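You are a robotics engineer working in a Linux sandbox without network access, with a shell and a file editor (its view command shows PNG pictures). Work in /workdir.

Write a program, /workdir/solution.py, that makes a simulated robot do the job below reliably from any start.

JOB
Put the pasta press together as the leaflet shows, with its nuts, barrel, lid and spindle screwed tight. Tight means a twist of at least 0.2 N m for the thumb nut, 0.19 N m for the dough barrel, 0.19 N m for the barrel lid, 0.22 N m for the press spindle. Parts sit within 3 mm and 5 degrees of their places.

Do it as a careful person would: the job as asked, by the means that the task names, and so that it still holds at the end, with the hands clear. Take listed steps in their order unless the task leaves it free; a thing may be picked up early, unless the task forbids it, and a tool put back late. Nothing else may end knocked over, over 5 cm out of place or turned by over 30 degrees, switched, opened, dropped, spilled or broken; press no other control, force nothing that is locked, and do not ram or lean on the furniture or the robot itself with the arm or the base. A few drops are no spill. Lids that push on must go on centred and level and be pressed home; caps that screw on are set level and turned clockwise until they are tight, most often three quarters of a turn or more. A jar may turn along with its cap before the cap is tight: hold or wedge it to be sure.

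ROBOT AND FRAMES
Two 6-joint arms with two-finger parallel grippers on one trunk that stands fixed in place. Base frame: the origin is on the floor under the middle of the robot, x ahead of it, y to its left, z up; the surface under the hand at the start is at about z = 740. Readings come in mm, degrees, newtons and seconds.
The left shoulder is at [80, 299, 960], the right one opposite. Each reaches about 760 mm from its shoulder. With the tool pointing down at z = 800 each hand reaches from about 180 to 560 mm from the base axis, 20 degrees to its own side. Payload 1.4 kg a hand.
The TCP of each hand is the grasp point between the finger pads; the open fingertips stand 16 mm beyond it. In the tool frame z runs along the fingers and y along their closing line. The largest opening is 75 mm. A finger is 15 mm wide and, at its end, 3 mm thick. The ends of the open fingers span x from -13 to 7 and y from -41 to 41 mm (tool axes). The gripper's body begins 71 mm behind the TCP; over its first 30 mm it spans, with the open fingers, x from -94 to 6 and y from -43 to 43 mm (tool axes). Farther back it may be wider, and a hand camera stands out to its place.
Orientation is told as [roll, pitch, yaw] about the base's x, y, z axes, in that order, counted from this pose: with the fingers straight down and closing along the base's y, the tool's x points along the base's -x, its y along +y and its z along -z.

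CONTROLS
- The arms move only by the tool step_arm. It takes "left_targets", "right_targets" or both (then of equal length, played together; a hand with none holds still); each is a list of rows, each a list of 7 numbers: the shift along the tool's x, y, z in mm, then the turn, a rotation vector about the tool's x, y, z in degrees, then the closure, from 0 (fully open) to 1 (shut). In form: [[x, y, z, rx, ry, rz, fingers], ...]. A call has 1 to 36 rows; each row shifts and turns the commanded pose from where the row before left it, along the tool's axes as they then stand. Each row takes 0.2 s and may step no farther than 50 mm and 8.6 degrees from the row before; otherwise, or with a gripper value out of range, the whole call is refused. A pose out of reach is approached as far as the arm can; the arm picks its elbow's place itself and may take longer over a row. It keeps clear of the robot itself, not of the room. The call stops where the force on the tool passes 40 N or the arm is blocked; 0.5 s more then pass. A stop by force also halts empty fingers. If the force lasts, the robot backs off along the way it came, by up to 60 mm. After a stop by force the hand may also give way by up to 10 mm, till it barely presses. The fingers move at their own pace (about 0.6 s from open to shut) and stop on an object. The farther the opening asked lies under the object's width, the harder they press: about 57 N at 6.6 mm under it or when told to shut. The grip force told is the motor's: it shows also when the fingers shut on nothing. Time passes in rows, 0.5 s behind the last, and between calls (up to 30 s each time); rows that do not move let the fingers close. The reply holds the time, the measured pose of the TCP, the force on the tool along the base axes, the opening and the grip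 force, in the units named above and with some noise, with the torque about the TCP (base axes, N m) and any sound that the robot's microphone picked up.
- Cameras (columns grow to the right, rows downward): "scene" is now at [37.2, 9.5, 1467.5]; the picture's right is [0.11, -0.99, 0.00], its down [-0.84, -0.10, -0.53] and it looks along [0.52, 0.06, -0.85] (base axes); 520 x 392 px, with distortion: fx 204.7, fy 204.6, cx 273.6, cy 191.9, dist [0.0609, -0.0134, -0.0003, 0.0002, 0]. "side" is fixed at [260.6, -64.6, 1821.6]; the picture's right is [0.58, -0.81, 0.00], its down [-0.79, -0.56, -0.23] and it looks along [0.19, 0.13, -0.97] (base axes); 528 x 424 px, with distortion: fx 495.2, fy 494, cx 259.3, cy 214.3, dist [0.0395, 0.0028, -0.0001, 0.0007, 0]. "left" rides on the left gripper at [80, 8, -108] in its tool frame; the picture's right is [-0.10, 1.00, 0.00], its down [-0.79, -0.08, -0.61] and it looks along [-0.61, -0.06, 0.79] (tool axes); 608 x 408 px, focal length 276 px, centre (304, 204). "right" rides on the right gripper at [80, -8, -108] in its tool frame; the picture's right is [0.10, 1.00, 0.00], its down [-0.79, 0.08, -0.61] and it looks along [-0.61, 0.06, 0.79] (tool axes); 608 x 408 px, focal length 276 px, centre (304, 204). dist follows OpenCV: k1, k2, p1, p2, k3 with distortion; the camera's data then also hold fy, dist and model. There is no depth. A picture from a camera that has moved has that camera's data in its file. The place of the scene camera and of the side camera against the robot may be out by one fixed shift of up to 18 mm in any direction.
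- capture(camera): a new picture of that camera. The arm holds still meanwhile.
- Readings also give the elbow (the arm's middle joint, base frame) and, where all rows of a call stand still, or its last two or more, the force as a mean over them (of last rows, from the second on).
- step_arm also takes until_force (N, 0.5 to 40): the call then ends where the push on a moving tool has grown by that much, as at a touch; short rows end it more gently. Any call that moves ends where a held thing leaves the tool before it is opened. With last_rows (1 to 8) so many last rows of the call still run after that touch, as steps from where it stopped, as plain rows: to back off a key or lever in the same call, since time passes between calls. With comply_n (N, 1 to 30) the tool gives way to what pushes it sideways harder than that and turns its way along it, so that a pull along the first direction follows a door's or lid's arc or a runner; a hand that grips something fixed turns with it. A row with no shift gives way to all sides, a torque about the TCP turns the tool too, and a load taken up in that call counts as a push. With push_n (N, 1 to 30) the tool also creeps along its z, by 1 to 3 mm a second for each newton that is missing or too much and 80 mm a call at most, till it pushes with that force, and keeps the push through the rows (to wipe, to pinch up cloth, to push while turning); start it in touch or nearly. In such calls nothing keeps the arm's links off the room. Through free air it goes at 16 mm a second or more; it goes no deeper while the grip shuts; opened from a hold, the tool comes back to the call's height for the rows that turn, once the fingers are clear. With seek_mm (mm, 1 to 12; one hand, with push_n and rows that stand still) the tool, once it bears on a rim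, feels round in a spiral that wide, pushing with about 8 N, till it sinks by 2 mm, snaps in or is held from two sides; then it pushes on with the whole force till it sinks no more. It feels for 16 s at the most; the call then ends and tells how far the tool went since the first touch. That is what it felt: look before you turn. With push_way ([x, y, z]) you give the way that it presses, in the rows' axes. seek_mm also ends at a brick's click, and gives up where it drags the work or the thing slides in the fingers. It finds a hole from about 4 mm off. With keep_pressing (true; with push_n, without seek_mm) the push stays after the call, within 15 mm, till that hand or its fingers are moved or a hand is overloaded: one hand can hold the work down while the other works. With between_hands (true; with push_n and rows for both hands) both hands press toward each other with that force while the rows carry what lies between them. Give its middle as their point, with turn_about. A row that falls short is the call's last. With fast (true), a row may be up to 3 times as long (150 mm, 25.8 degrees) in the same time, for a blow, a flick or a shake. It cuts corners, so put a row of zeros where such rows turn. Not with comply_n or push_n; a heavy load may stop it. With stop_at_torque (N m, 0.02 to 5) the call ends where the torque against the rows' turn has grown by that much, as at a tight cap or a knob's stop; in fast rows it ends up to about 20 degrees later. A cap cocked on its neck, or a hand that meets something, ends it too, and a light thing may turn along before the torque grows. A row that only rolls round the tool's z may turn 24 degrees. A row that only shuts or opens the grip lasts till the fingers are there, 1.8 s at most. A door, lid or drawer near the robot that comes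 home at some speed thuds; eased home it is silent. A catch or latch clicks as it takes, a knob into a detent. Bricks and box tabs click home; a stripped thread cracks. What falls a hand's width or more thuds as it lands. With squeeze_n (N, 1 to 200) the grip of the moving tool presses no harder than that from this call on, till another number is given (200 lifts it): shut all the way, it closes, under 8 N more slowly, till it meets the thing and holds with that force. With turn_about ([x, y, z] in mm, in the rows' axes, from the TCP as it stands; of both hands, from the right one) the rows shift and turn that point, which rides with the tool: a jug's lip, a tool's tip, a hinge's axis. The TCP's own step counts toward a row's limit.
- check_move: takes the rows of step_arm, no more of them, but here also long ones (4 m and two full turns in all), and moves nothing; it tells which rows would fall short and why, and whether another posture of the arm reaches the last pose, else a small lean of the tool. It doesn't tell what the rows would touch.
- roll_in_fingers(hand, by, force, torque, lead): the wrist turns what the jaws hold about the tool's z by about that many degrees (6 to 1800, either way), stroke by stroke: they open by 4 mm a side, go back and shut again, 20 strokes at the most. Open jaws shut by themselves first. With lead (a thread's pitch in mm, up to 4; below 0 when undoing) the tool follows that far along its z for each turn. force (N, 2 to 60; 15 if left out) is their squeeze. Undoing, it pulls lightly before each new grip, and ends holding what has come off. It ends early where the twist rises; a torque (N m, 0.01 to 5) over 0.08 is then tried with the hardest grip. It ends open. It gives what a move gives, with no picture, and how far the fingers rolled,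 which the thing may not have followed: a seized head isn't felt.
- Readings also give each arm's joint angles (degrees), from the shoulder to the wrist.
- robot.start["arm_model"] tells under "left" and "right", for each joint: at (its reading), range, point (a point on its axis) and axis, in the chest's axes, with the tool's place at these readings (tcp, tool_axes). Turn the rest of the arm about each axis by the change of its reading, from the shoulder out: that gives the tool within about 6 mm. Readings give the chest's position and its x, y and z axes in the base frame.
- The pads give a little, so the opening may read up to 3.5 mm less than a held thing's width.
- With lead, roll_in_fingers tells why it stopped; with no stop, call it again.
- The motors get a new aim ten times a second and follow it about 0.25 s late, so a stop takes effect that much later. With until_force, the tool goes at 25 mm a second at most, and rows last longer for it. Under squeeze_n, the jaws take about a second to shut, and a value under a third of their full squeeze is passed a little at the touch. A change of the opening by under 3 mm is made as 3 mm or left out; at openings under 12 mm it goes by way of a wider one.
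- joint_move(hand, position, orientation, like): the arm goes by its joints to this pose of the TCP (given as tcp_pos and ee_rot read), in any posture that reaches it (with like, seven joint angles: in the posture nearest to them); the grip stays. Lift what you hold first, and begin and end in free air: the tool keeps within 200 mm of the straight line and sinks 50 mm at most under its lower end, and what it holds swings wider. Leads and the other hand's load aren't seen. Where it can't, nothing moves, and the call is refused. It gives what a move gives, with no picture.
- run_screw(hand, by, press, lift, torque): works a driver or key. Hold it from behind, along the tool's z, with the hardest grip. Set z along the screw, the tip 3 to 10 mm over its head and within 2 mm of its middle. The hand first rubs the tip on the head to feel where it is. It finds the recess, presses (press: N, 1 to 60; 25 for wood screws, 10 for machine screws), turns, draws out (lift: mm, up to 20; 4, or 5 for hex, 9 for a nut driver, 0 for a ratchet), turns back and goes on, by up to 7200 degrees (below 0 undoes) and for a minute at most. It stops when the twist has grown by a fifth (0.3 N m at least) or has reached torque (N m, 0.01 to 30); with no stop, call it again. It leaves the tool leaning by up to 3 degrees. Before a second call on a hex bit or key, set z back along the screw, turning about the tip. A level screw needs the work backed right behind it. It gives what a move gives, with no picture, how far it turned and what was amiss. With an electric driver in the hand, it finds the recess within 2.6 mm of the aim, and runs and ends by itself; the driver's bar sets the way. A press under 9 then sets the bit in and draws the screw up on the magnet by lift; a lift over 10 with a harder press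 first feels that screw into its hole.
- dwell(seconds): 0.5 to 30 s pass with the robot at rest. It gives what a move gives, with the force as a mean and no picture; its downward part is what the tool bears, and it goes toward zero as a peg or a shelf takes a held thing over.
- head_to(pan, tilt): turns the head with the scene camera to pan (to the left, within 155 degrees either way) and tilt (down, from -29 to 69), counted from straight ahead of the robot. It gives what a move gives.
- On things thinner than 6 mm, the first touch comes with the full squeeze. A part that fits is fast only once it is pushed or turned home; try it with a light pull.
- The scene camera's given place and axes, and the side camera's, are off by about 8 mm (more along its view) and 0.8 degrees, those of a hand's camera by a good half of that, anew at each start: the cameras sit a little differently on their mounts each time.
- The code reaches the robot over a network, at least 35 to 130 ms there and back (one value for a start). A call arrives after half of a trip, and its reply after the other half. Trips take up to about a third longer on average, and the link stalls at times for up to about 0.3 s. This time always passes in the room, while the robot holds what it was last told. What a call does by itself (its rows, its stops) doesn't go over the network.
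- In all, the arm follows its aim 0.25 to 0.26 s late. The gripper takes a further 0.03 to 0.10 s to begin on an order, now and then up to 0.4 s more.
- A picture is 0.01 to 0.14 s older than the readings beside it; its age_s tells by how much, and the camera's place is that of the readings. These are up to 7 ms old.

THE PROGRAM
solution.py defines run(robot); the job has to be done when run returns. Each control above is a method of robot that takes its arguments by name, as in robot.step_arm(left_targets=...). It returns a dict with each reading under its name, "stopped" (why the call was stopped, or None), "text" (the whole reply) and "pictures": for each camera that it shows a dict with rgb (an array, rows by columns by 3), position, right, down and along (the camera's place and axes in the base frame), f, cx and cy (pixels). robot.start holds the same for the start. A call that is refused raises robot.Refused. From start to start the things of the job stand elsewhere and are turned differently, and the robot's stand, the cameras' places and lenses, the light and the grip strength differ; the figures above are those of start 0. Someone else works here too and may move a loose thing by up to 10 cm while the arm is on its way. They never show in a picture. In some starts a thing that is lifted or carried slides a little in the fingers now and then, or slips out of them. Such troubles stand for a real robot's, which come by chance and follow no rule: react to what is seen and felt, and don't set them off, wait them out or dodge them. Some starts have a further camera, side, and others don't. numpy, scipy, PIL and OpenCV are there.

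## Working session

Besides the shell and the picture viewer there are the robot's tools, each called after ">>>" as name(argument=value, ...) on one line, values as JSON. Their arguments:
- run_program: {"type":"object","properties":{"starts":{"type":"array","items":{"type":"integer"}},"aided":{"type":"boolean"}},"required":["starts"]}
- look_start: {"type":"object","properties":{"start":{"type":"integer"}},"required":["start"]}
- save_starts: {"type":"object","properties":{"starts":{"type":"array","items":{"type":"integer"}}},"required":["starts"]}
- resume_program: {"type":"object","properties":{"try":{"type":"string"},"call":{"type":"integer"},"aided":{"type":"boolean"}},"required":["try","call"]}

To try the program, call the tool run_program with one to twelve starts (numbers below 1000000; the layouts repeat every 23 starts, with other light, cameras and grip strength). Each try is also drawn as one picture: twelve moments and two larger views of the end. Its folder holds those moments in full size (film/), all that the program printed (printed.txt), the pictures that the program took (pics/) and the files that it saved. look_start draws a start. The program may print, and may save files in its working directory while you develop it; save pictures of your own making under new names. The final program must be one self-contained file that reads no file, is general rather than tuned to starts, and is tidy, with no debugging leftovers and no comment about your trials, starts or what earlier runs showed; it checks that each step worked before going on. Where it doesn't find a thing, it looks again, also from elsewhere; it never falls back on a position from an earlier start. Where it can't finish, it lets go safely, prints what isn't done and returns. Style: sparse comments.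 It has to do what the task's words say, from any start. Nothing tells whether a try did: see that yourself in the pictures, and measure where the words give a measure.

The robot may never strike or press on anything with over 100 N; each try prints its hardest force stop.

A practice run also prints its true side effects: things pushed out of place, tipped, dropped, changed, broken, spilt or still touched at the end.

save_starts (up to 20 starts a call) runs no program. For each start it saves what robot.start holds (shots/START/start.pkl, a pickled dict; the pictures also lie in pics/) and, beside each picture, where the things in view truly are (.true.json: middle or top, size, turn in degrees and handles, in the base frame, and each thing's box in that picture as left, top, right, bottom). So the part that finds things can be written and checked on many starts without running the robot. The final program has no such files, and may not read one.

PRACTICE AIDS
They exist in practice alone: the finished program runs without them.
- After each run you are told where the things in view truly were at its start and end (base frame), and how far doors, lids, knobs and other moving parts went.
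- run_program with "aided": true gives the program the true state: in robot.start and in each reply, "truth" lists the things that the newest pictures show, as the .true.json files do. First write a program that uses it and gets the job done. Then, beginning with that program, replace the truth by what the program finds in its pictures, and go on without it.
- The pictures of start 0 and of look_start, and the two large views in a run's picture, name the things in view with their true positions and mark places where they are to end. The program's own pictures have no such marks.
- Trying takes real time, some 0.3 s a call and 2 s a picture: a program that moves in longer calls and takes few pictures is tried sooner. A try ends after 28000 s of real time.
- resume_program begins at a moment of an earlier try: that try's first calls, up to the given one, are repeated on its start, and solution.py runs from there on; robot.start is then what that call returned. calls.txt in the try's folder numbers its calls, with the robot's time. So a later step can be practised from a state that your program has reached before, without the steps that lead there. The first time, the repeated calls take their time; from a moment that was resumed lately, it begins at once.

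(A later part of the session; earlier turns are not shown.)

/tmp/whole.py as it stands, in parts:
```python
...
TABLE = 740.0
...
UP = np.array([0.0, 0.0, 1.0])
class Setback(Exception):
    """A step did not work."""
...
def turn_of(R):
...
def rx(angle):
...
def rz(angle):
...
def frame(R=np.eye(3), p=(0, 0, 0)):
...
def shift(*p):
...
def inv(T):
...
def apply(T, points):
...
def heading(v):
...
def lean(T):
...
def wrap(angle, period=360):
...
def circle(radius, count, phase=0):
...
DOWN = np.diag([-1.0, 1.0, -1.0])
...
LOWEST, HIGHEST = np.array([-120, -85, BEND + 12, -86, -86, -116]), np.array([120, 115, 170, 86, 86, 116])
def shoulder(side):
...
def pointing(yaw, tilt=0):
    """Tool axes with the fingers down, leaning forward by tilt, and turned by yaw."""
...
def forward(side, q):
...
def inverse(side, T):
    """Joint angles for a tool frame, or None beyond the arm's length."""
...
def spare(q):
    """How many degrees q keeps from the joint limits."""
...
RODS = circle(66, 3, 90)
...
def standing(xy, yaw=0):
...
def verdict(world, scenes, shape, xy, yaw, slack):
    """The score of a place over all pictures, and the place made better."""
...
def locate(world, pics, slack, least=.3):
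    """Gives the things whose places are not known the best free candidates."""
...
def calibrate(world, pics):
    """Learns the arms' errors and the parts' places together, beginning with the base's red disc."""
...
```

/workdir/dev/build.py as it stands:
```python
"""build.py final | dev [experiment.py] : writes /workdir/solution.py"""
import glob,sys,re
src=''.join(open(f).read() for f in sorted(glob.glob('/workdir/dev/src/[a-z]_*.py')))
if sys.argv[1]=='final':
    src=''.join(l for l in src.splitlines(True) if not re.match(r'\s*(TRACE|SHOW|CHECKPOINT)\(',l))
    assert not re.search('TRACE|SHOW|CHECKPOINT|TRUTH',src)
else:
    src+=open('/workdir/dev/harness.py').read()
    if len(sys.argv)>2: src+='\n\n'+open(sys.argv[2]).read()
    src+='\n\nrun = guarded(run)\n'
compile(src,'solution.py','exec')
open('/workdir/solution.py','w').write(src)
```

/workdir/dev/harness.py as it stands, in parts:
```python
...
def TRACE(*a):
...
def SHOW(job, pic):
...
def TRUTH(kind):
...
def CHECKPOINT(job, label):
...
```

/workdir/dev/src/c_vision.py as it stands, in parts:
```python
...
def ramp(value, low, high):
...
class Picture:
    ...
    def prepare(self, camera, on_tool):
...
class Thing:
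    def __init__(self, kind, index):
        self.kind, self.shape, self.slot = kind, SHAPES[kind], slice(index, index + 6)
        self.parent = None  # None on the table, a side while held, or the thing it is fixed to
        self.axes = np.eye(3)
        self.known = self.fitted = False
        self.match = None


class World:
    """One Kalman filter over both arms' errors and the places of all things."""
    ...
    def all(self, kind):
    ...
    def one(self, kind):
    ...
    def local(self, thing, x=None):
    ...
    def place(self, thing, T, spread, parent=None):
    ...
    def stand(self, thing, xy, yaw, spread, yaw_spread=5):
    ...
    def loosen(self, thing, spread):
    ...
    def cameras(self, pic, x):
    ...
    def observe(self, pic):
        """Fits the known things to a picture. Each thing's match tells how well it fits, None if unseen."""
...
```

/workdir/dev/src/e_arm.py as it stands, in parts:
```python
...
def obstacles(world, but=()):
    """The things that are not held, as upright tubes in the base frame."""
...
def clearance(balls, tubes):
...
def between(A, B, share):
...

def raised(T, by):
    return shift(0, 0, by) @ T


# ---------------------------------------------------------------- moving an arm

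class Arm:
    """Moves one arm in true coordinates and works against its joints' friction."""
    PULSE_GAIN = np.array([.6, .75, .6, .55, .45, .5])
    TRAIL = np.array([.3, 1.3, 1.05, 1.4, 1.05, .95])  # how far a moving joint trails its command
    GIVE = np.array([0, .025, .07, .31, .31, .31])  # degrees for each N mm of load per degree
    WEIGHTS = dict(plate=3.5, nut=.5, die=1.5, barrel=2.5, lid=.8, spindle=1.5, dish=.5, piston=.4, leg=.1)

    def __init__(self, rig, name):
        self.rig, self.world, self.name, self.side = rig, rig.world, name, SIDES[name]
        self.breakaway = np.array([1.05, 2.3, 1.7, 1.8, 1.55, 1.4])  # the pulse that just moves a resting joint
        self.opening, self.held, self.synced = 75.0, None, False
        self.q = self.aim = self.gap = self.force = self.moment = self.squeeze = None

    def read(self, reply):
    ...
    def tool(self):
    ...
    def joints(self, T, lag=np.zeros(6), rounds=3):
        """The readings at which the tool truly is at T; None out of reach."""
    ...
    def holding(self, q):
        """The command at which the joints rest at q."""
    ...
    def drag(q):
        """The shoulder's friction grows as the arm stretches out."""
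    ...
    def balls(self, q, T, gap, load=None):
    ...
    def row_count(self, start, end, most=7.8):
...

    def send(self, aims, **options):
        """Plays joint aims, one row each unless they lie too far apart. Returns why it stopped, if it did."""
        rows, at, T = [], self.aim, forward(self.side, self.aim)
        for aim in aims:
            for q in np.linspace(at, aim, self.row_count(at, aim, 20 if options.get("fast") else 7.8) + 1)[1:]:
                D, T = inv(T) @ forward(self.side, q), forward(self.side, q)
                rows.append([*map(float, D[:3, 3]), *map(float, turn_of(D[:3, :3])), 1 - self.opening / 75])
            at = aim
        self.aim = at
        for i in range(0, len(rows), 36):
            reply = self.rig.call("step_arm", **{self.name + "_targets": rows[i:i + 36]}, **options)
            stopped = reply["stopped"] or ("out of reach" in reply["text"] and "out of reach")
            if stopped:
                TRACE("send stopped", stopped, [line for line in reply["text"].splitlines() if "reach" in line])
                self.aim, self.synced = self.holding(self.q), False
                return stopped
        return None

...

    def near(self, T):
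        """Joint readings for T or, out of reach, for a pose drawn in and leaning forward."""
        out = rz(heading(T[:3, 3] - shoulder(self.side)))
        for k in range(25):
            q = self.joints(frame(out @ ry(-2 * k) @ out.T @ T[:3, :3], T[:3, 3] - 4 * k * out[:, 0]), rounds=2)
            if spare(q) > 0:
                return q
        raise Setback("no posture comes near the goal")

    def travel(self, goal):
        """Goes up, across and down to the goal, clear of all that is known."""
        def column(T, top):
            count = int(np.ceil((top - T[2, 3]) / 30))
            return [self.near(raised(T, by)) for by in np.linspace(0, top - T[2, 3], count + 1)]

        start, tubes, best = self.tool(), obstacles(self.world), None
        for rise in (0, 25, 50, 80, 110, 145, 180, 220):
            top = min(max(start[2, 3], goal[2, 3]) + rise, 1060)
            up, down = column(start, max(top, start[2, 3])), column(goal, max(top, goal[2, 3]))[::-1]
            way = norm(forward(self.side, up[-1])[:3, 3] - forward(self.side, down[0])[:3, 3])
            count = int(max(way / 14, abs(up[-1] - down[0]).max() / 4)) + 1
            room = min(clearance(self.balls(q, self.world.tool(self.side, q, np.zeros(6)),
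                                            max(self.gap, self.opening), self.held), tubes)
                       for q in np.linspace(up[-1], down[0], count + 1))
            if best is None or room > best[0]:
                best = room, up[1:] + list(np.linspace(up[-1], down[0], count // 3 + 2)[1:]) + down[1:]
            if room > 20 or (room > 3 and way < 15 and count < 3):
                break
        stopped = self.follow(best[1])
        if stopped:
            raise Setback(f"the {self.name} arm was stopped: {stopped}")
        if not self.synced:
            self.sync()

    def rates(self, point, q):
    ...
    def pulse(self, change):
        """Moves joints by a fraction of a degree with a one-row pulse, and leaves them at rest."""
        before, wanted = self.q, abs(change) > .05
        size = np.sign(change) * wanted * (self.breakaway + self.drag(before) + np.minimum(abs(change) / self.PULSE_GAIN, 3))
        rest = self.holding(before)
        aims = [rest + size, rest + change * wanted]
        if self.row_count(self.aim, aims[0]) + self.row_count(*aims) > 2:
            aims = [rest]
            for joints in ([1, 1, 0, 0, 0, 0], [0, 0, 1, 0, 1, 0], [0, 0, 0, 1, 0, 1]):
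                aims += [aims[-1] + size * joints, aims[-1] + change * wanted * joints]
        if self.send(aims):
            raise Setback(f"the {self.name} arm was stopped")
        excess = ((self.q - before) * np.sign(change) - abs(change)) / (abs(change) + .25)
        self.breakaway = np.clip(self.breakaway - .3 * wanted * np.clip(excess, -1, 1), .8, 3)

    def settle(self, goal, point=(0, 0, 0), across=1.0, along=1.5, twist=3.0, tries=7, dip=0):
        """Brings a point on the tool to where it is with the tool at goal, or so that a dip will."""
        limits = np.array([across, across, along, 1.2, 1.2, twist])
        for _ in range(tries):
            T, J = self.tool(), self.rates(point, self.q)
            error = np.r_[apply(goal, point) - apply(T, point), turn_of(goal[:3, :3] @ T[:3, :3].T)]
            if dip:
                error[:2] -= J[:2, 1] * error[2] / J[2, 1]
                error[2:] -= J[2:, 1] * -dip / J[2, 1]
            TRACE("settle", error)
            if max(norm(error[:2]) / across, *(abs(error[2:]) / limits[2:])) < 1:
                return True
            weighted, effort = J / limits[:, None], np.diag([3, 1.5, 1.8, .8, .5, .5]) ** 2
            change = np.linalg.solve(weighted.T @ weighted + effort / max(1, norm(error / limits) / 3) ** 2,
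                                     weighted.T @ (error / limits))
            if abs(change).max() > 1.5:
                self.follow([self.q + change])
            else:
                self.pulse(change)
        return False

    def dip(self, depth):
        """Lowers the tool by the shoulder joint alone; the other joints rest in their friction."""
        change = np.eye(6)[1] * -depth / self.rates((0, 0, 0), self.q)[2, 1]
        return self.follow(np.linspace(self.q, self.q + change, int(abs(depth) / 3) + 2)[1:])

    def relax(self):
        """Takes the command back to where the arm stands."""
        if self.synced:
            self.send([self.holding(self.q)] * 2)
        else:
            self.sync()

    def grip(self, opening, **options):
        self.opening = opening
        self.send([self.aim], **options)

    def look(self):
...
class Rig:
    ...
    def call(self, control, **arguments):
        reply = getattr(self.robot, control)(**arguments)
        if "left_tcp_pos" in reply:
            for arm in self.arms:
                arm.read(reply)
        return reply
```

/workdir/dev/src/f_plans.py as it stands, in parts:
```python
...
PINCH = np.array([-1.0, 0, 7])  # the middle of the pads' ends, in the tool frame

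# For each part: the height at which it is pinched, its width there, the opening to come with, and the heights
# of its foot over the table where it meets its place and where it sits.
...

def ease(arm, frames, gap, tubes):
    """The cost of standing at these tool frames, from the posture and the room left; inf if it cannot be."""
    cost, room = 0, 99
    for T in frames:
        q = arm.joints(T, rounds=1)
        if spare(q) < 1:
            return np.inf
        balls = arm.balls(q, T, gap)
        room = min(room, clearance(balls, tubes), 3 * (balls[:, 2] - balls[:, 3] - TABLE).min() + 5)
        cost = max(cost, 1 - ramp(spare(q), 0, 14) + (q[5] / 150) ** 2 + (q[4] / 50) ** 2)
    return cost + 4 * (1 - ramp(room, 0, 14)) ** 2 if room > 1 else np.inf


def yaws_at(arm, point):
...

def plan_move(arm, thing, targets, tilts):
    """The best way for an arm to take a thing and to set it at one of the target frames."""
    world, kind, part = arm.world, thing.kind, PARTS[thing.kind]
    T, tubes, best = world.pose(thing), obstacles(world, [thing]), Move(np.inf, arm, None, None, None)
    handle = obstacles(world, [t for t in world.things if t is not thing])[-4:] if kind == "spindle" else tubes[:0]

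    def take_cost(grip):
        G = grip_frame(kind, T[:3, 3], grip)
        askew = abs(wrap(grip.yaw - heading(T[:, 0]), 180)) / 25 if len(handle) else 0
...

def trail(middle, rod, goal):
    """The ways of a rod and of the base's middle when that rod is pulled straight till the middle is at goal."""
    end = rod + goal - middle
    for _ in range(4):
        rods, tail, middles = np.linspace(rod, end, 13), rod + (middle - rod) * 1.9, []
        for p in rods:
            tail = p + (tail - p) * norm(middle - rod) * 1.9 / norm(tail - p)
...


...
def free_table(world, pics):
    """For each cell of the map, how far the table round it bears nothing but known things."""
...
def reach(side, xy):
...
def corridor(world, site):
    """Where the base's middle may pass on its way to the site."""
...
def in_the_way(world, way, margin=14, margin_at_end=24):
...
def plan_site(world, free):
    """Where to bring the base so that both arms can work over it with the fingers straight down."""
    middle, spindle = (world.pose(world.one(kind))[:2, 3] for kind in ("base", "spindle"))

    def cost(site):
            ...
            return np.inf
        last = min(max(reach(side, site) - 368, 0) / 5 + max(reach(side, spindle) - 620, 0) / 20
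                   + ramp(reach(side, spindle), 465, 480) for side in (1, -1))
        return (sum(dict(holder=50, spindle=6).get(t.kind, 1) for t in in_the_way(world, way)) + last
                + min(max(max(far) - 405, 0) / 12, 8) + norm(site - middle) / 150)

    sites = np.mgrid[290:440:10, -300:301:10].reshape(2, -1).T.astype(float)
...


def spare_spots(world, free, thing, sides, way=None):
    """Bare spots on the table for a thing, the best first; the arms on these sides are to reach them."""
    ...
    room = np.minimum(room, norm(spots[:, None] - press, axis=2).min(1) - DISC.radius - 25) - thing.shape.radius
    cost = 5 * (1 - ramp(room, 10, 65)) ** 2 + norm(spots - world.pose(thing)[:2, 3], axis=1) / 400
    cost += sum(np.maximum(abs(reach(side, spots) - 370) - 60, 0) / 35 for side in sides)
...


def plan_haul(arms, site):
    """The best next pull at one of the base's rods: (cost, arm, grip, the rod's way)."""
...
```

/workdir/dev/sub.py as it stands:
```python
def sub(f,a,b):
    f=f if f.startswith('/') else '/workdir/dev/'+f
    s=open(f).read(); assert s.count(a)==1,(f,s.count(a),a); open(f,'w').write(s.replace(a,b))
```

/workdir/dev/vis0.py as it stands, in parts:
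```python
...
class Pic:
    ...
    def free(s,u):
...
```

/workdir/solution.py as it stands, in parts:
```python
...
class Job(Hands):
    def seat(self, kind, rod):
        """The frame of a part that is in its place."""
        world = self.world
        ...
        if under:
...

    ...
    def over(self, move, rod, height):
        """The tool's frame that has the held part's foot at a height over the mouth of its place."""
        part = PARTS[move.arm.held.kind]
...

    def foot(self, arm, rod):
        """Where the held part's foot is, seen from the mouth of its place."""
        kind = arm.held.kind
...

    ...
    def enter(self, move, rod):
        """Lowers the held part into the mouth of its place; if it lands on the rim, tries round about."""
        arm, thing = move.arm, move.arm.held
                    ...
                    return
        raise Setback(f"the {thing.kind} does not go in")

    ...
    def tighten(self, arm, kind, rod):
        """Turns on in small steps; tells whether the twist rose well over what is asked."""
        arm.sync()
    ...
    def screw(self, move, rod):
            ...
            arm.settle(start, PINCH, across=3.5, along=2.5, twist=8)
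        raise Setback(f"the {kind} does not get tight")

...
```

```bash
cd /workdir/dev; cp -r src src_bak1; cat > e.py <<'EOF'
from sub import sub
f='src/e_arm.py'
s=open(f).read()
a=s.index('    def send(self, aims'); b=s.index('    def near(self, T):')
s=s[:a]+'''    def send(self, aims, opening=None, **options):
        """Plays joint aims, a row each unless they lie too far apart. Returns why it stopped, if it did.

        A new opening is set first, with the arm at rest."""
        rows = []
        for i, aim in enumerate(aims if opening is None else [self.holding(self.q)] * 2 + list(aims)):
            if i == 1 and opening is not None:
                self.opening = opening
            aim = np.clip(aim, LOWEST - 1.7, HIGHEST + 1.7)
            count = self.row_count(self.aim, aim, 20 if options.get("fast") else 7.8)
            for q in np.linspace(self.aim, aim, count + 1)[1:]:
                D, self.aim = inv(forward(self.side, self.aim)) @ forward(self.side, q), q
                rows.append([*map(float, D[:3, 3]), *map(float, turn_of(D[:3, :3])), 1 - self.opening / 75])
        for i in range(0, len(rows), 36):
            reply = self.rig.call("step_arm", **{self.name + "_targets": rows[i:i + 36]}, **options)
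            stopped = reply["stopped"] or ("out of reach" in reply["text"] and "out of reach")
            if stopped:
                TRACE("send stopped", [line for line in reply["text"].splitlines() if "reach" in line], self.force, self.moment)
                self.sync()
                return stopped
        return None

    def sync(self):
        """Makes the commanded pose known again; any stop resets it, for both arms."""
        self.aim = np.clip(self.q, LOWEST, HIGHEST)
        T = forward(self.side, self.aim)
        angles = Rotation.from_matrix(T[:3, :3] @ DOWN).as_euler("xyz", degrees=True)
        self.rig.call("joint_move", hand=self.name, position=T[:3, 3].tolist(), orientation=angles.tolist())

    def follow(self, path, **options):
        """Goes through joint readings, each joint led by as much as it trails. Tells if the twist stopped it."""
        for _ in range(2):
            aims, at, ways = [], self.q, np.zeros(6)
            for q in path:
                ways = np.where(abs(q - at) > .04, np.sign(q - at), ways)
                aims.append(self.holding(q) + ways * (self.TRAIL + self.drag(q)))
                at = q
            stopped = self.send(aims + aims[-1:], **options)
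            if not stopped or "stop_at_torque" in options and "torque" in stopped:
                return bool(stopped)
            if stopped != "out of reach":
                break
            path = path[np.argmin([norm(q - self.q) for q in path]):]
        raise Setback(f"the {self.name} arm was stopped: {stopped}")

    def line(self, start, goal, step):
        D = inv(start) @ goal
        count = int(max(norm(D[:3, 3]) / step, norm(turn_of(D[:3, :3])) / 7)) + 1
        return [self.near(between(start, goal, k / count)) for k in range(1, count + 1)]

    def arc(self, start, axis, angle, step):
        """Joint readings that turn the tool clockwise about an upright axis, beginning gently."""
        angles = np.cumsum(np.minimum(5 * np.arange(1, 40), step))
        angles = np.sign(angle) * np.r_[angles[angles < abs(angle) - 2], abs(angle)]
        return [self.near(spun(start, axis, a)) for a in angles]

    def glide(self, goal, step=15):
        self.follow(self.line(self.tool(), goal, step))

'''+s[b:]
open(f,'w').write(s)
sub(f,'''        stopped = self.follow(best[1])
        if stopped:
            raise Setback(f"the {self.name} arm was stopped: {stopped}")
        if not self.synced:
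            self.sync()
''','''        self.follow(best[1])
''')
sub(f,'''        self.opening, self.held, self.synced = 75.0, None, False
''','''        self.opening, self.held, self.hold = 75.0, None, None
''')
sub(f,'''        if self.send(aims):
            raise Setback(f"the {self.name} arm was stopped")
''','''        if self.send(aims) not in (None, "out of reach"):
            raise Setback(f"the {self.name} arm was stopped")
''')
sub(f,'across=1.0, along=1.5, twist=3.0, tries=7, dip=0):','across=1.0, along=1.5, twist=3.0, tilt=1.2, tries=7, dip=0):')
sub(f,'limits = np.array([across, across, along, 1.2, 1.2, twist])','limits = np.array([across, across, along, tilt, tilt, twist])')
sub(f,'        return self.follow(np.linspace(self.q, self.q + change','        self.follow(np.linspace(self.q, self.q + change')
sub(f,'''        if self.synced:
            self.send([self.holding(self.q)] * 2)
        else:
            self.sync()

    def grip(self, opening, **options):
        self.opening = opening
        self.send([self.aim], **options)
''','''        self.send([self.holding(self.q)] * 2)

    def grip(self, opening):
        self.send([], opening)
''')
sub(f,'''        reply = getattr(self.robot, control)(**arguments)
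''','''        try:
            reply = getattr(self.robot, control)(**arguments)
        except self.robot.Refused as refusal:
            raise Setback(f"{control} was refused: {refusal}") from refusal
''')
sub(f,'''def raised(T, by):
    return shift(0, 0, by) @ T
''','''def raised(T, by):
    return shift(0, 0, by) @ T


def backed(T, by):
    return T @ shift(0, 0, -by)


def spun(T, axis, angle):
    """The frame T turned clockwise about an upright axis."""
    return shift(*axis[:2], 0) @ frame(rz(-angle)) @ shift(*-axis[:2], 0) @ T
''')
f='src/f_plans.py'
s=open(f).read()
a=s.index('# For each part: the height'); b=s.index('def ease(')
s=s[:a]+'''# For each part: the height at which it is pinched, its width there, the opening to come with, the heights of its
# foot over the table where it meets its place and where it sits, and how far the hand leads it in.
Part = namedtuple("Part", "pinch width opening mouth seat guided")
PARTS = dict(base=Part(48, 8, 34, 0, 0, 0), dish=Part(20, 3.6, 22, 17, 14, 3), leg=Part(48, 21.8, 44, 95, 14, 81),
             plate=Part(19, 51, 72, 95, 74, 21), nut=Part(13.5, 26.6, 48, 95, 82, 0), die=Part(19.5, 43, 64, 92, 82, 10),
             barrel=Part(58, 57.6, 75, 92, 82, 0), piston=Part(37, 14, 36, 159, 100, 38),
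             lid=Part(13, 58, 75, 159, 149, 0), spindle=Part(48, 26, 48, 171, 142, 18))
# For each thread: its pitch and length, how far the hand turns to either side, and how far it rises to turn back.
Thread = namedtuple("Thread", "pitch length sweep lift")
THREADS = dict(nut=Thread(1.25, 7.5, 104, 0), barrel=Thread(2, 5, 104, 0), lid=Thread(2, 5, 104, 0),
               spindle=Thread(1.5, 11, 90, 16))
TURNED_IN = ("nut", "barrel", "lid")  # these find their threads only while they turn
TILTS = (0, 10, 20, 30, 40)

# wall tells on which side of the fingers the middle of the dish lies.
Grip = namedtuple("Grip", "yaw tilt wall")
Move = namedtuple("Move", "cost arm thing take put target")


def grip_frame(kind, foot, grip):
    """The tool's frame when it pinches an upright part."""
    R, point = pointing(grip.yaw, grip.tilt), foot + PARTS[kind].pinch * UP
    if grip.wall:
        R, point = R @ rx(-11 * grip.wall), point - 46.9 * grip.wall * R[:, 1]
    return frame(R, point - R @ PINCH)


'''+s[b:]
a=s.index('def plan_move('); b=s.index('def trail(')
s=s[:a]+'''def plan_takes(arm, thing, tilts):
    """For each way of holding a thing, the grips that take it, as (cost, grip), the best first."""
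    world, kind = arm.world, thing.kind
    T, tubes = world.pose(thing), obstacles(world, [thing])
    if kind == "spindle":
        tubes = np.vstack([tubes, obstacles(world, [t for t in world.things if t is not thing])[-4:]])

    def cost(grip):
        G = grip_frame(kind, T[:3, 3], grip)
        askew = abs(wrap(grip.yaw - heading(T[:, 0]), 180)) / 18 if kind == "spindle" else 0
        return (askew ** 4 + (abs(grip.tilt - 10) / 28) ** 2
                + ease(arm, [G, backed(G, 25), backed(G, 55)], PARTS[kind].opening, tubes))

    for tilt, wall in product(tilts, (1, -1) if kind == "dish" else (0,)):
        yield sorted((cost(grip), grip) for grip in (Grip(yaw, tilt, wall) for yaw in yaws_at(arm, T[:3, 3])))


def plan_move(arm, thing, targets, holds):
    """The best way for an arm to set a thing at one of the target frames, given the ways to take it."""
    world, kind, part = arm.world, thing.kind, PARTS[thing.kind]
    tubes, best = obstacles(world, [thing]), Move(np.inf, arm, thing, None, None, targets[0])

    def put_cost(grip, target, fitted):
        foot = target[:3, 3] + UP * fitted * max(part.mouth - part.seat - 9, 0)
        G = grip_frame(kind, foot, grip)
        frames = [G, raised(G, 14)] + [backed(G, 35)] * (grip.tilt > 0)
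        if fitted and kind in TURNED_IN:
            frames.append(grip_frame(kind, foot + 8 * UP, grip._replace(yaw=heading(foot - shoulder(arm.side)))))
        return ease(arm, frames, part.width + 10, tubes)

    for takes, target in product(holds, targets):
        fitted = target[2, 3] > TABLE + 1
        if kind == "plate":
            pairs = [(cost, take, take.yaw + heading(target[:, 0]) - take_yaw(arm, thing, take) + k)
                     for cost, take in takes for k in (0, 120, 240)]
        else:
            pairs = [(*takes[0], yaw) for yaw in yaws_at(arm, target[:3, 3])[-3 * (fitted and kind in TURNED_IN):]]
        for cost, take, yaw in pairs:
            put = take._replace(yaw=yaw)
            if cost < best.cost and (cost := cost + put_cost(put, target, fitted)) < best.cost:
                best = Move(cost, arm, thing, take, put, target)
    return best


def take_yaw(arm, thing, take):
    """The heading of a thing at the moment when it is taken."""
    T = arm.world.pose(thing)
    return heading((grip_frame(thing.kind, UP, take) @ T if thing is arm.held else T)[:, 0])


'''+s[b:]
open(f,'w').write(s)
sub(f,'''    middle, spindle = (world.pose(world.one(kind))[:2, 3] for kind in ("base", "spindle"))
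''','''    middle = world.pose(world.one("base"))[:2, 3]
''')
sub(f,'''        last = min(max(reach(side, site) - 368, 0) / 5 + max(reach(side, spindle) - 620, 0) / 20
                   + ramp(reach(side, spindle), 465, 480) for side in (1, -1))
        return (sum(dict(holder=50, spindle=6).get(t.kind, 1) for t in in_the_way(world, way)) + last
                + min(max(max(far) - 405, 0) / 12, 8) + norm(site - middle) / 150)
''','''        return (sum(dict(holder=50, spindle=6).get(t.kind, 1) for t in in_the_way(world, way))
                + max(min(far) - 368, 0) / 5 + min(max(max(far) - 400, 0) / 12, 8) + norm(site - middle) / 150)
''')
sub('src/c_vision.py','''        self.known = self.fitted = False
        self.match = None
''','''        self.known = self.fitted = False
        self.match, self.rod = None, 0
''')
EOF
python e.py
cat > src/g_hands.py <<'EOF'


# ---------------------------------------------------------------- looking, taking and putting

# Poses from which the left hand looks over the table: x, y, z, yaw, tilt. The right hand mirrors them.
SURVEY = [(290, 380, 1000, 5, 0), (400, 400, 980, -70, 12), (440, 400, 990, 15, 12), (530, 280, 990, 0, 28),
          (470, 110, 990, -10, 24), (400, 120, 970, 45, 10), (270, 170, 1000, 10, 0), (330, 150, 1000, -35, 0),
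          (280, 110, 990, -80, 0)]
PARK = (230, 500, 1000, 45, 0)
GAZE = np.array([-.61, 0, .79])  # where the camera looks, past the TCP


def station(side, x, y, z, yaw, tilt):
    return frame(pointing(side * yaw, tilt), [x, side * y, z])


def levelled(T):
    return frame(rz(heading(T[:, 0])), T[:3, 3])


def seen(thing):
    return (thing.match or 0) >= .5


class Hands(Rig):
    def __init__(self, robot):
        super().__init__(robot)
        self.free = self.active = self.busy = None
        self.rounds = 0

    def use(self, arm):
        """Parks the other arm."""
        if arm is not self.active:
            if self.active:
                self.active.travel(station(self.active.side, *PARK))
            self.active = arm
            arm.sync()

    def look(self, arm):
        pic = arm.look()
        self.world.observe(pic)
        SHOW(self, pic)
        return pic

    def survey(self):
        """Looks over the whole table, each time from other places, and finds what is not known."""
        world, pics = self.world, []
        change = np.array([-15, 20, 0, 12, 3]) * (0, 1, -1)[self.rounds % 3]
        self.rounds += 1
        for arm in self.arms:
            self.use(arm)
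            arm.opening = 75
            for pose in SURVEY:
                arm.travel(station(arm.side, *(pose + change)))
                pics.append(arm.look() if self.free is None else self.look(arm))
        if self.free is None:
            calibrate(world, pics)
            if world.one("base").known:
                self.free = free_table(world, pics)
        else:
            self.pick_out(pics)

    def pick_out(self, pics):
        missing = [t for t in self.world.things if not t.known]
        locate(self.world, pics, 2)
        if any(t.known for t in missing):
            for pic in pics:
                self.world.observe(pic)
        TRACE("picked out", [(t.kind, t.known and self.world.pose(t)[:2, 3]) for t in missing])

    def views(self, arm, point, distance):
        """Pictures of a point from several sides."""
        self.use(arm)
        arm.opening, tubes = 75, obstacles(self.world)
        for aside in (0, -40, 40, -80, 80):
            R = pointing(heading(point - shoulder(arm.side)) + aside)
            T = frame(R, point - distance * R @ GAZE)
            if reach(arm.side, T[:2, 3]) > 215:
                q = arm.near(T)
                if clearance(arm.balls(q, self.world.tool(arm.side, q, np.zeros(6)), 75), tubes) > 12:
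                    arm.travel(T)
                    yield self.look(arm)

    def nearest_arm(self, point):
        return min(self.arms, key=lambda arm: reach(arm.side, point[:2]) - 90 * (arm is self.active))

    def inspect(self, thing):
        """Measures anew how a part sits on the press; tells whether it is seen there."""
        top = apply(self.world.pose(thing), UP * thing.shape.height)
        self.world.loosen(thing, [1, 1, 3, 2, 2, 4 * (thing.shape.period > 0)])
        for _ in self.views(self.nearest_arm(top), top, 60 + .5 * (TABLE + 160 - top[2])):
            if seen(thing):
                return True
        return False

    def refind(self, thing):
        """Looks for a thing where it was, then round about, then all over the table."""
        world = self.world
        if isinstance(thing.parent, Thing) and self.inspect(thing):
            return
        last, pics = np.r_[world.pose(thing)[:2, 3], TABLE], []
        thing.known = False
        for pic in self.views(self.nearest_arm(last), last, 285):
            pics.append(pic)
            if len(pics) > 1:
                self.pick_out(pics)
            if thing.known:
                return
        self.survey()

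    def sight(self, arm, thing, spread=0):
        """Looks at a thing from where the arm stands."""
        self.world.loosen(thing, [spread, spread, 0, 0, 0, spread * (thing.shape.period > 0)])
        self.look(arm)
        if not seen(thing):
            raise Setback(f"the {thing.kind} is not where it was")

    def come_to(self, arm, thing, grip, foot=(0, 0, 0), far=55):
        """Brings the open fingers round a thing."""
        def goal():
            return grip_frame(thing.kind, apply(self.world.pose(thing), foot), grip)

        self.use(arm)
        self.busy, arm.opening = thing, PARTS[thing.kind].opening
        arm.travel(backed(goal(), far))
        self.sight(arm, thing, 2)
        arm.glide(backed(goal(), far / 2))
        self.sight(arm, thing)
        arm.settle(backed(goal(), far / 2), PINCH, across=3, along=6, twist=5, tilt=2.5, tries=4)
        arm.glide(goal(), step=8)
        arm.settle(goal(), PINCH, across=2, along=2.5, twist=4, tilt=1.5, tries=4)
        self.sight(arm, thing)
        arm.settle(goal(), PINCH, across=1.2, along=1.5, twist=4)

    @staticmethod
    def grips(arm, kind):
        return max(PARTS[kind].width - 4.5, 1) < arm.gap < PARTS[kind].width + 3

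    def take(self, move):
        world, arm, thing, grip = self.world, move.arm, move.thing, move.take
        self.come_to(arm, thing, grip)
        L = inv(arm.tool()) @ world.pose(thing)
        TRACE("take", thing.kind, "pinch at", apply(L, [0, 0, PARTS[thing.kind].pinch]), "lean", turn_of(L[:3, :3] @ (inv(grip_frame(thing.kind, UP, grip)) @ levelled(world.pose(thing)))[:3, :3].T))
        arm.grip(0)
        TRACE("gap", arm.gap, arm.squeeze)
        if not self.grips(arm, thing.kind):
            raise Setback(f"the {thing.kind} is not between the fingers")
        spot = PARTS[thing.kind].pinch * UP - 46.9 * grip.wall * inv(L)[:3, 1] * [1, 1, 0]
        L = shift(0, -apply(L, spot)[1], 0) @ L
        world.place(thing, L, [2, 1, 1.5, 3, 2, 2] if grip.wall else [.7, .6, .5, 1.5, 1.2, 1.5], arm.side)
        arm.held, arm.hold = thing, grip
        arm.follow([arm.near(raised(arm.tool(), by)) for by in (8, 20, 35)])
        self.check_hold(arm)

    def check_hold(self, arm):
        """Makes sure that the thing is still held, and finds where it lies in the fingers."""
        world, thing = self.world, arm.held
        if arm.gap < max(PARTS[thing.kind].width - 6, 1):
            raise Setback(f"the {thing.kind} slipped out")
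        world.loosen(thing, [.3, .1, .3, .3, .8, .3])
        pic = self.look(arm)
        for size in (1, 2.5):
            if (thing.match or 0) < .6:
                TRACE("SLID?", thing.match)
                world.loosen(thing, size * np.array([2, .3, 3, 1, 5, 2]))
                world.observe(pic)
        TRACE("held", thing.match, world.local(thing)[:3, 3], turn_of(world.local(thing)[:3, :3] @ thing.axes.T), arm.gap, "truth", TRUTH(thing.kind))
        if not seen(thing):
            raise Setback(f"the {thing.kind} is not seen in the fingers")

    def carrying(self, move, target):
        """The tool's frame that has the held thing upright at the target."""
        L = self.world.local(move.thing)
        yaw = heading((grip_frame(move.thing.kind, UP, move.put) @ L)[:, 0])
        if move.thing.kind == "plate":
            yaw += wrap(heading(target[:, 0]) - yaw, 120)
        return frame(rz(yaw), target[:3, 3]) @ inv(L)

    def let_go(self, arm):
        """Opens the fingers; returns the thing's last frame."""
        thing, arm.held = arm.held, None
        T = arm.tool() @ self.world.local(thing)
        self.world.stand(thing, T[:2, 3], heading(T[:, 0]), 1.5)
        arm.relax()
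        arm.grip(min(PARTS[thing.kind].width + 16, 75))
        return T

    def withdraw(self, arm, by=50):
        start = arm.tool()
        arm.follow([arm.near(backed(raised(start, .3 * k), k)) for k in np.linspace(0, by, int(by / 12) + 1)[1:]])

    def set_down(self, move):
        arm, thing = move.arm, move.thing
        arm.travel(raised(self.carrying(move, move.target), 25))
        self.check_hold(arm)
        goal = raised(self.carrying(move, move.target), 5)
        arm.glide(goal, step=8)
        arm.settle(goal, self.world.local(thing)[:3, 3], across=6, along=3, twist=15)
        arm.dip((arm.tool() @ self.world.local(thing))[2, 3] - TABLE + 2)
        TRACE("set down", (arm.tool() @ self.world.local(thing))[:3, 3], lean(arm.tool() @ self.world.local(thing)))
        self.let_go(arm)
        self.withdraw(arm)
        self.sight(arm, thing)

    def plan_aside(self, arm, thing, holds, sides=(), way=None):
        """A move to a bare spot that this arm and the arms on these sides reach."""
        T = arm.tool() @ self.world.local(thing) if thing is arm.held else self.world.pose(thing)
        best = Move(np.inf, arm, thing, None, None, None)
        for rank, spot in enumerate(spare_spots(self.world, self.free, thing, T[:2, 3], {arm.side, *sides}, way)[:20:4]):
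            move = plan_move(arm, thing, [standing(spot, heading(T[:, 0]))], holds)
            cost = move.cost + .2 * rank + sum(max(reach(side, spot) - 430, 0) / 30 for side in sides)
            if cost < best.cost:
                best = move._replace(cost=cost)
            if best.cost < 2 + .4 * rank:
                break
        return best

    def set_aside(self, thing, sides=(), way=None):
        move = min((self.plan_aside(arm, thing, list(plan_takes(arm, thing, TILTS)), sides, way) for arm in self.arms),
                   key=lambda m: m.cost)
        TRACE("ASIDE", thing.kind, move.cost, move.arm.name, move.take, move.put, None if move.target is None else move.target[:2, 3])
        if move.cost == np.inf:
            raise Setback(f"there is no way to move the {thing.kind}")
        self.take(move)
        self.set_down(move)

    def free_hand(self):
        """Sets down what the working hand holds and draws it back."""
        arm = self.active
        thing = arm.held
        arm.sync()
        if thing and arm.gap > max(PARTS[thing.kind].width - 8, 1):
            move = self.plan_aside(arm, thing, [[(0, arm.hold)]])
            if move.cost == np.inf:
                raise Setback(f"there is no place for the {thing.kind}")
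            self.set_down(move)
            return
        if thing:
            self.let_go(arm)
        elif arm.opening < arm.gap + 5 < 75:
            arm.grip(min(arm.gap + 18, 75))
        if arm.tool()[2, 3] < 985:
            self.withdraw(arm, 60)

    def haul(self, site):
        """Pulls the base toward the site by one of its rods."""
        world, base = self.world, self.world.one("base")
        cost, arm, grip, way = plan_haul(self.arms, site)
        if cost == np.inf:
            raise Setback("no rod of the base can be reached")
        TRACE("HAUL", cost, arm.name, grip, way[0], way[-1])
        foot = apply(inv(world.pose(base)), way[0])
        self.come_to(arm, base, grip, foot, 62)
        arm.grip(0)
        if not self.grips(arm, "base"):
            raise Setback("the rod is not between the fingers")
        goal, start, lag = grip_frame("base", way[-1], grip), arm.tool(), np.zeros(6)
        for q in arm.line(start, goal, 18) + [arm.near(goal)] * 4:
            if (goal - arm.tool())[:2, 3] @ (goal - start)[:2, 3] < 5 * norm((goal - start)[:2, 3]):
                break
            if arm.send(np.linspace(arm.aim, q + lag, 4)[1:]):
                break
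            lag = np.clip(arm.aim - arm.q, -12, 12)
        TRACE("hauled", arm.tool()[:3, 3], goal[:3, 3], lag, arm.force)
        arm.relax()
        B, end = world.pose(base), apply(arm.tool(), PINCH)[:2]
        world.stand(base, B[:2, 3] + end - way[0, :2], heading(B[:, 0]), 0)
        arm.grip(30)
        self.withdraw(arm, 65)
        pic = arm.look()
        pic.prepare(*world.cameras(pic, world.x))
        score, xy, yaw = max((verdict(world, [(pic, {})], base.shape, end - (rz(yaw) @ foot)[:2], yaw, 2)
                              for yaw in heading(B[:, 0]) + np.arange(-80, 81, 2)), key=lambda v: v[0])
        TRACE("base now", score, xy, yaw, TRUTH("base"))
        world.stand(base, xy, yaw, 2, 2)
        world.observe(pic)
        self.sight(arm, base)

    def bring_base(self):
        """Clears a way for the base and pulls it to where both arms can work over it."""
        world = self.world
        site = plan_site(world, self.free)
        TRACE("SITE", site, [t.kind for t in in_the_way(world, corridor(world, site))])
        for _ in range(14):
            if norm(world.pose(world.one("base"))[:2, 3] - site) < 12:
                return
            way = corridor(world, site)
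            blockers = [t for t in in_the_way(world, way) if t.kind in PARTS]
            if blockers:
                self.set_aside(min(blockers, key=lambda t: world.pose(t)[0, 3]), way=way)
            else:
                self.haul(site)
            CHECKPOINT(self, "bring_base")
        raise Setback("the base does not come to its site")
EOF
cat > src/h_job.py <<'EOF'


# ---------------------------------------------------------------- the job

ORDER = ["dish"] + ["leg"] * 3 + ["plate"] + ["nut"] * 3 + ["die", "barrel", "piston", "lid", "spindle"]
TIGHT = .65  # N m as read, with up to a third of it lost in the wrist's friction


class Job(Hands):
    def seat(self, kind, rod):
        """The frame of a part that is in its place."""
        world = self.world
        T = world.pose(world.one("base")) @ shift(*(RODS[rod] if kind in ("leg", "nut") else (0, 0)), PARTS[kind].seat)
        under = dict(die="plate", barrel="plate", piston="barrel", lid="barrel", spindle="lid").get(kind)
        if under:
            T[:2, 3] = world.pose(world.one(under))[:2, 3]
        return T

    def within(self, thing, height):
        """Whether a part stands upright in its place, or up to some height over it."""
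        T = self.world.pose(thing)
        off = T[:3, 3] - self.seat(thing.kind, thing.rod)[:3, 3]
        return norm(off[:2]) < 2.8 and -3 < off[2] < height + 2.3 and lean(T) < 4.5

    def fix(self, thing, yaw=0, height=0):
        """Notes that a part is on the press."""
        base = self.world.one("base")
        T = frame(rz(yaw), self.seat(thing.kind, thing.rod)[:3, 3] + height * UP)
        self.world.place(thing, inv(self.world.pose(base)) @ T, [.4, .4, .5, .2, .2, 3 * (thing.shape.period > 0)], base)

    def plan(self, things):
        """The easiest move of one of these like parts to a place that is free."""
        kind, moves = things[0].kind, []
        rods = sorted(set(range(World.COUNTS[kind])) - {t.rod for t in self.world.all(kind) if t.fitted})
        seats = [self.seat(kind, rod) for rod in rods]
        for arm, thing in product(self.arms, things):
            move = plan_move(arm, thing, seats, plan_takes(arm, thing, TILTS[:1] if kind in TURNED_IN else TILTS))
            moves.append(move._replace(cost=move.cost + .3 * (arm is not self.active)))
        move = min(moves, key=lambda m: (m.cost, self.world.pose(m.thing)[0, 3]))
        move.thing.rod = next(rod for rod, seat in zip(rods, seats) if seat is move.target)
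        return move

    def over(self, move, height):
        """The tool's frame that has the held part's foot at a height over the mouth of its place."""
        thing, part = move.thing, PARTS[move.thing.kind]
        return self.carrying(move, raised(self.seat(thing.kind, thing.rod), part.mouth - part.seat + height))

    def foot(self, move):
        """Where the held part's foot is, seen from the mouth of its place."""
        thing, part = move.thing, PARTS[move.thing.kind]
        mouth = self.seat(thing.kind, thing.rod)[:3, 3] + UP * (part.mouth - part.seat)
        return (move.arm.tool() @ self.world.local(thing))[:3, 3] - mouth

    def line_up(self, move, offset):
        arm, thing = move.arm, move.thing
        for count in range(4):
            self.check_hold(arm)
            q = arm.q
            if arm.settle(shift(*offset, 0) @ self.over(move, 0), self.world.local(thing)[:3, 3], across=.9, along=2.5,
                          twist=.7 if thing.kind == "plate" else 12, dip=5) and (count or q is arm.q):
                return

    def enter(self, move):
        """Lowers the held part into the mouth of its place; if it lands on the rim, tries round about."""
        world, arm, thing = self.world, move.arm, move.thing
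        base = world.one("base")
        arm.travel(self.over(move, 22))
        world.loosen(base, [.5, .5, 0, 0, 0, .3])
        self.check_hold(arm)
        if (base.match or 1) < .4:
            self.busy = base
            raise Setback("the base is not where it was")
        for offset in [(0, 0), (0, 0), *circle(2, 6)[[0, 3, 1, 4, 2, 5]]]:
            arm.glide(self.over(move, 6), step=8)
            self.line_up(move, offset)
            before = self.foot(move)
            arm.dip(before[2] + 8)
            TRACE("peck", thing.kind, offset, before, self.foot(move), "lean", lean(arm.tool() @ world.local(thing)), arm.aim - arm.q)
            if thing.kind == "dish":
                return
            if thing.kind in TURNED_IN:
                self.stroke(arm, thing, self.over(move, -11), 16)
                self.check_hold(arm)
            elif self.foot(move)[2] > -5:
                arm.dip(12)
            TRACE("then", self.foot(move))
            if self.foot(move)[2] < -4.8:
                return
            if thing.kind in TURNED_IN:
                arm.glide(raised(arm.tool(), 10))
                arm.travel(self.over(move, 10))
        raise Setback(f"the {thing.kind} does not go in")

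    def slide_home(self, move):
        arm, part = move.arm, PARTS[move.thing.kind]
        while (depth := -self.foot(move)[2]) < part.guided - 3:
            arm.glide(self.over(move, -min(depth + 20, part.guided)), step=7)
            TRACE("slide", self.foot(move), arm.aim - arm.q)
            if -self.foot(move)[2] < depth + 2:
                break
        if part.guided == part.mouth - part.seat:
            arm.dip(np.clip(self.foot(move)[2] + part.guided + 3, 2, 12))
            TRACE("home", self.foot(move), arm.aim - arm.q)

    def insert(self, things):
        """Takes one of these like parts and sets it in its place, or on its thread."""
        move = self.plan(things)
        arm, thing = move.arm, move.thing
        if move.cost > 4.5:
            self.set_aside(thing, [min((1, -1), key=lambda side: reach(side, move.target[:2, 3]))])
            move = self.plan([thing])
            arm = move.arm
        TRACE("INSERT", thing.kind, thing.rod, move.cost, arm.name, move.take, move.put)
        if move.cost == np.inf:
            raise Setback(f"there is no way to put the {thing.kind} in")
        self.take(move)
        self.enter(move)
        height = THREADS[thing.kind].length if thing.kind in THREADS else 0
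        if thing.kind in TURNED_IN:
            arm.held = None
            self.fix(thing, 0, height - 1)
        else:
            self.slide_home(move)
            self.fix(thing, heading(self.let_go(arm)[:, 0]), height)
            self.withdraw(arm, 30 if height else 50)
        return thing

    def stroke(self, arm, thing, start, step):
        """Grips a part and turns it as far as the wrist goes; tells whether it got tight."""
        axis = self.seat(thing.kind, thing.rod)[:3, 3]
        out = heading(axis - shoulder(arm.side))
        for _ in range(4):
            left = wrap(heading(-arm.tool()[:, 0]) - out) + THREADS[thing.kind].sweep
            start = spun(start, axis, wrap(heading(-start[:, 0]) - heading(-arm.tool()[:, 0])))
            stopped = left > 4 and arm.follow(arm.arc(start, axis, left, step), opening=0 if arm.opening else None,
                                              fast=step > 8, stop_at_torque=.22)
            TRACE("stroke", apply(arm.tool(), PINCH) - axis, arm.q[5], arm.aim - arm.q, arm.moment, arm.gap)
            if left > 4 and not self.grips(arm, thing.kind):
                raise Setback(f"the fingers missed the {thing.kind}")
            if not stopped:
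                break
            if self.tighten(arm, axis):
                return True
        return False

    @staticmethod
    def tighten(arm, axis):
        """Turns on in small steps; tells whether the twist rose well over what is asked."""
        start = arm.tool()
        for angle in range(3, 36, 2):
            if arm.q[5] > HIGHEST[5] - 8:
                break
            arm.follow([arm.near(spun(start, axis, angle))])
            TRACE("tighten", angle, arm.aim - arm.q, arm.moment, arm.gap)
            if arm.moment[2] > TIGHT:
                return True
            if arm.moment[2] < .27 and angle > 6:
                break
        return False

    def come_over(self, thing):
        """Brings the upright fingers round a part that sits on its thread."""
        kind, T, plans = thing.kind, self.world.pose(thing), []
        for arm in self.arms:
            out = heading(T[:3, 3] - shoulder(arm.side))
            grip = Grip(out + (wrap(heading(T[:, 0]) - out - 10, 180) + 10 if kind == "spindle" else 90), 0, 0)
            room = spare(arm.joints(grip_frame(kind, T[:3, 3], grip._replace(yaw=out))))
            plans.append((min(room, 6) + (arm is self.active), arm, grip))
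        _, arm, grip = max(plans, key=lambda plan: plan[0])
        self.come_to(arm, thing, grip, far=36)

    def screw(self, thing):
        """Turns a part that sits on its thread, stroke by stroke, till it is tight."""
        world, kind, thread = self.world, thing.kind, THREADS[thing.kind]
        if self.active.opening:
            self.come_over(thing)
        arm, seat, bias = self.active, self.seat(kind, thing.rod)[:3, 3], np.zeros(3)
        out, advance = heading(seat - shoulder(arm.side)), thread.pitch * thread.sweep / 180

        def height():
            return world.pose(thing)[2, 3] - seat[2]

        def start():
            return grip_frame(kind, seat + height() * UP, Grip(out + thread.sweep, 0, 0))

        for count in range(int(thread.length / advance) + 8):
            if not arm.opening:
                back = wrap(heading(-arm.tool()[:, 0]) - out) - thread.sweep
                end = shift(*bias) @ start()
                first = raised(spun(end, seat, -back), thread.lift)
                path = arm.arc(first, seat, back, 16)
                if thread.lift:
                    path = [arm.near(first)] * 2 + path + [path[-1], arm.near(end)]
                arm.follow(path, opening=PARTS[kind].opening, fast=True)
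                bias = np.clip(bias - .6 * (arm.tool() - start())[:3, 3], -6, 6)
                TRACE("back", count, height(), (arm.tool() - start())[:3, 3], arm.q[5])
                if count % 4 == 0:
                    world.loosen(thing, [0, 0, 1.5, 0, 0, 0])
                    self.look(arm)
                    TRACE("   seen", height(), "truth", TRUTH(kind))
                arm.settle(start(), PINCH, across=3.5, along=2.5, twist=8, tilt=2.5, tries=4)
            if self.stroke(arm, thing, start(), 16 if height() > 1.6 else 7.5):
                arm.relax()
                arm.grip(PARTS[kind].opening)
                self.fix(thing, heading(arm.tool()[:, 0]))
                self.withdraw(arm, 40)
                return
            self.fix(thing, heading(arm.tool()[:, 0]), max(height() - advance, 0))
        raise Setback(f"the {kind} does not get tight")

    def put_in(self, kind):
        """Puts the next part of a kind in its place, from wherever it is, and checks that it sits."""
        world = self.world
        things = [t for t in world.all(kind) if t.known and not t.fitted]
        if not things:
            self.survey()
            raise Setback(f"a {kind} was not found")
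        thing = next((t for t in things if t.parent), None)
        if not (thing and self.within(thing, THREADS[kind].length if kind in THREADS else 0)):
            thing = self.insert([thing] if thing else things)
        CHECKPOINT(self, "inserted")
        if kind in THREADS:
            self.screw(thing)
        world.loosen(thing, [.7, .7, 2, 1.5, 1.5, 0])
        self.look(self.active)
        TRACE("CHECK", kind, thing.match, world.local(thing)[:3, 3], lean(world.local(thing)), "truth", TRUTH(kind), TRUTH("base"))
        if not ((seen(thing) or self.inspect(thing)) and self.within(thing, 0)):
            raise Setback(f"the {kind} does not sit right")
        if kind not in ("plate", "dish"):
            self.fix(thing, heading(world.pose(thing)[:, 0]))
        thing.fitted = True
        TRACE("FITTED", kind, thing.match, world.local(thing)[:3, 3], "truth", TRUTH(kind), TRUTH("base"))
        CHECKPOINT(self, kind)

    def find_all(self):
        self.survey()
        missing = {t.kind for t in self.world.things if not t.known and t.kind in PARTS}
        TRACE("FOUND", [(t.kind, self.world.pose(t)[:2, 3].round()) for t in self.world.things if t.known])
        if missing:
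            raise Setback("not found: " + ", ".join(sorted(missing)))

    def persist(self, step, *arguments):
        """Does a step; after a setback it frees the hand, finds the part again and tries anew."""
        for attempt in range(7):
            try:
                if attempt:
                    thing, self.busy = self.busy, None
                    self.free_hand()
                    if thing and not thing.fitted:
                        self.refind(thing)
                return step(*arguments)
            except Setback as setback:
                print("Setback:", setback)
                TRACE("SETBACK", setback)
        raise Setback("too many setbacks")

    def assemble(self):
        for arm in self.arms:
            arm.sync()
            arm.follow([inverse(arm.side, station(arm.side, *PARK))])
        self.persist(self.find_all)
        CHECKPOINT(self, "surveyed")
        self.persist(self.bring_base)
        for kind in ORDER:
            self.persist(self.put_in, kind)

    def retire(self):
        """Leaves the hands empty and clear."""
        for _ in range(3):
            try:
                if self.active:
                    self.free_hand()
                    self.active.travel(station(self.active.side, *PARK))
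                return
            except Setback as setback:
                print("Setback:", setback)


def run(robot):
    job = Job(robot)
    try:
        job.assemble()
    except Setback as setback:
        print("Stopping:", setback)
    finally:
        job.retire()
        left = [t.kind for t in job.world.things if t.kind in ORDER and not t.fitted]
        print("Not done: " + ", ".join(left) if left else "The pasta press is put together.")
EOF
cat > e.py <<'EOF'
from sub import sub
f='src/f_plans.py'
sub(f,'def spare_spots(world, free, thing, sides, way=None):','def spare_spots(world, free, thing, near, sides, way=None):')
sub(f,'norm(spots - world.pose(thing)[:2, 3], axis=1) / 400','norm(spots - near, axis=1) / 400')
EOF
python e.py; python build.py dev && echo ok
```

```text
ok
```

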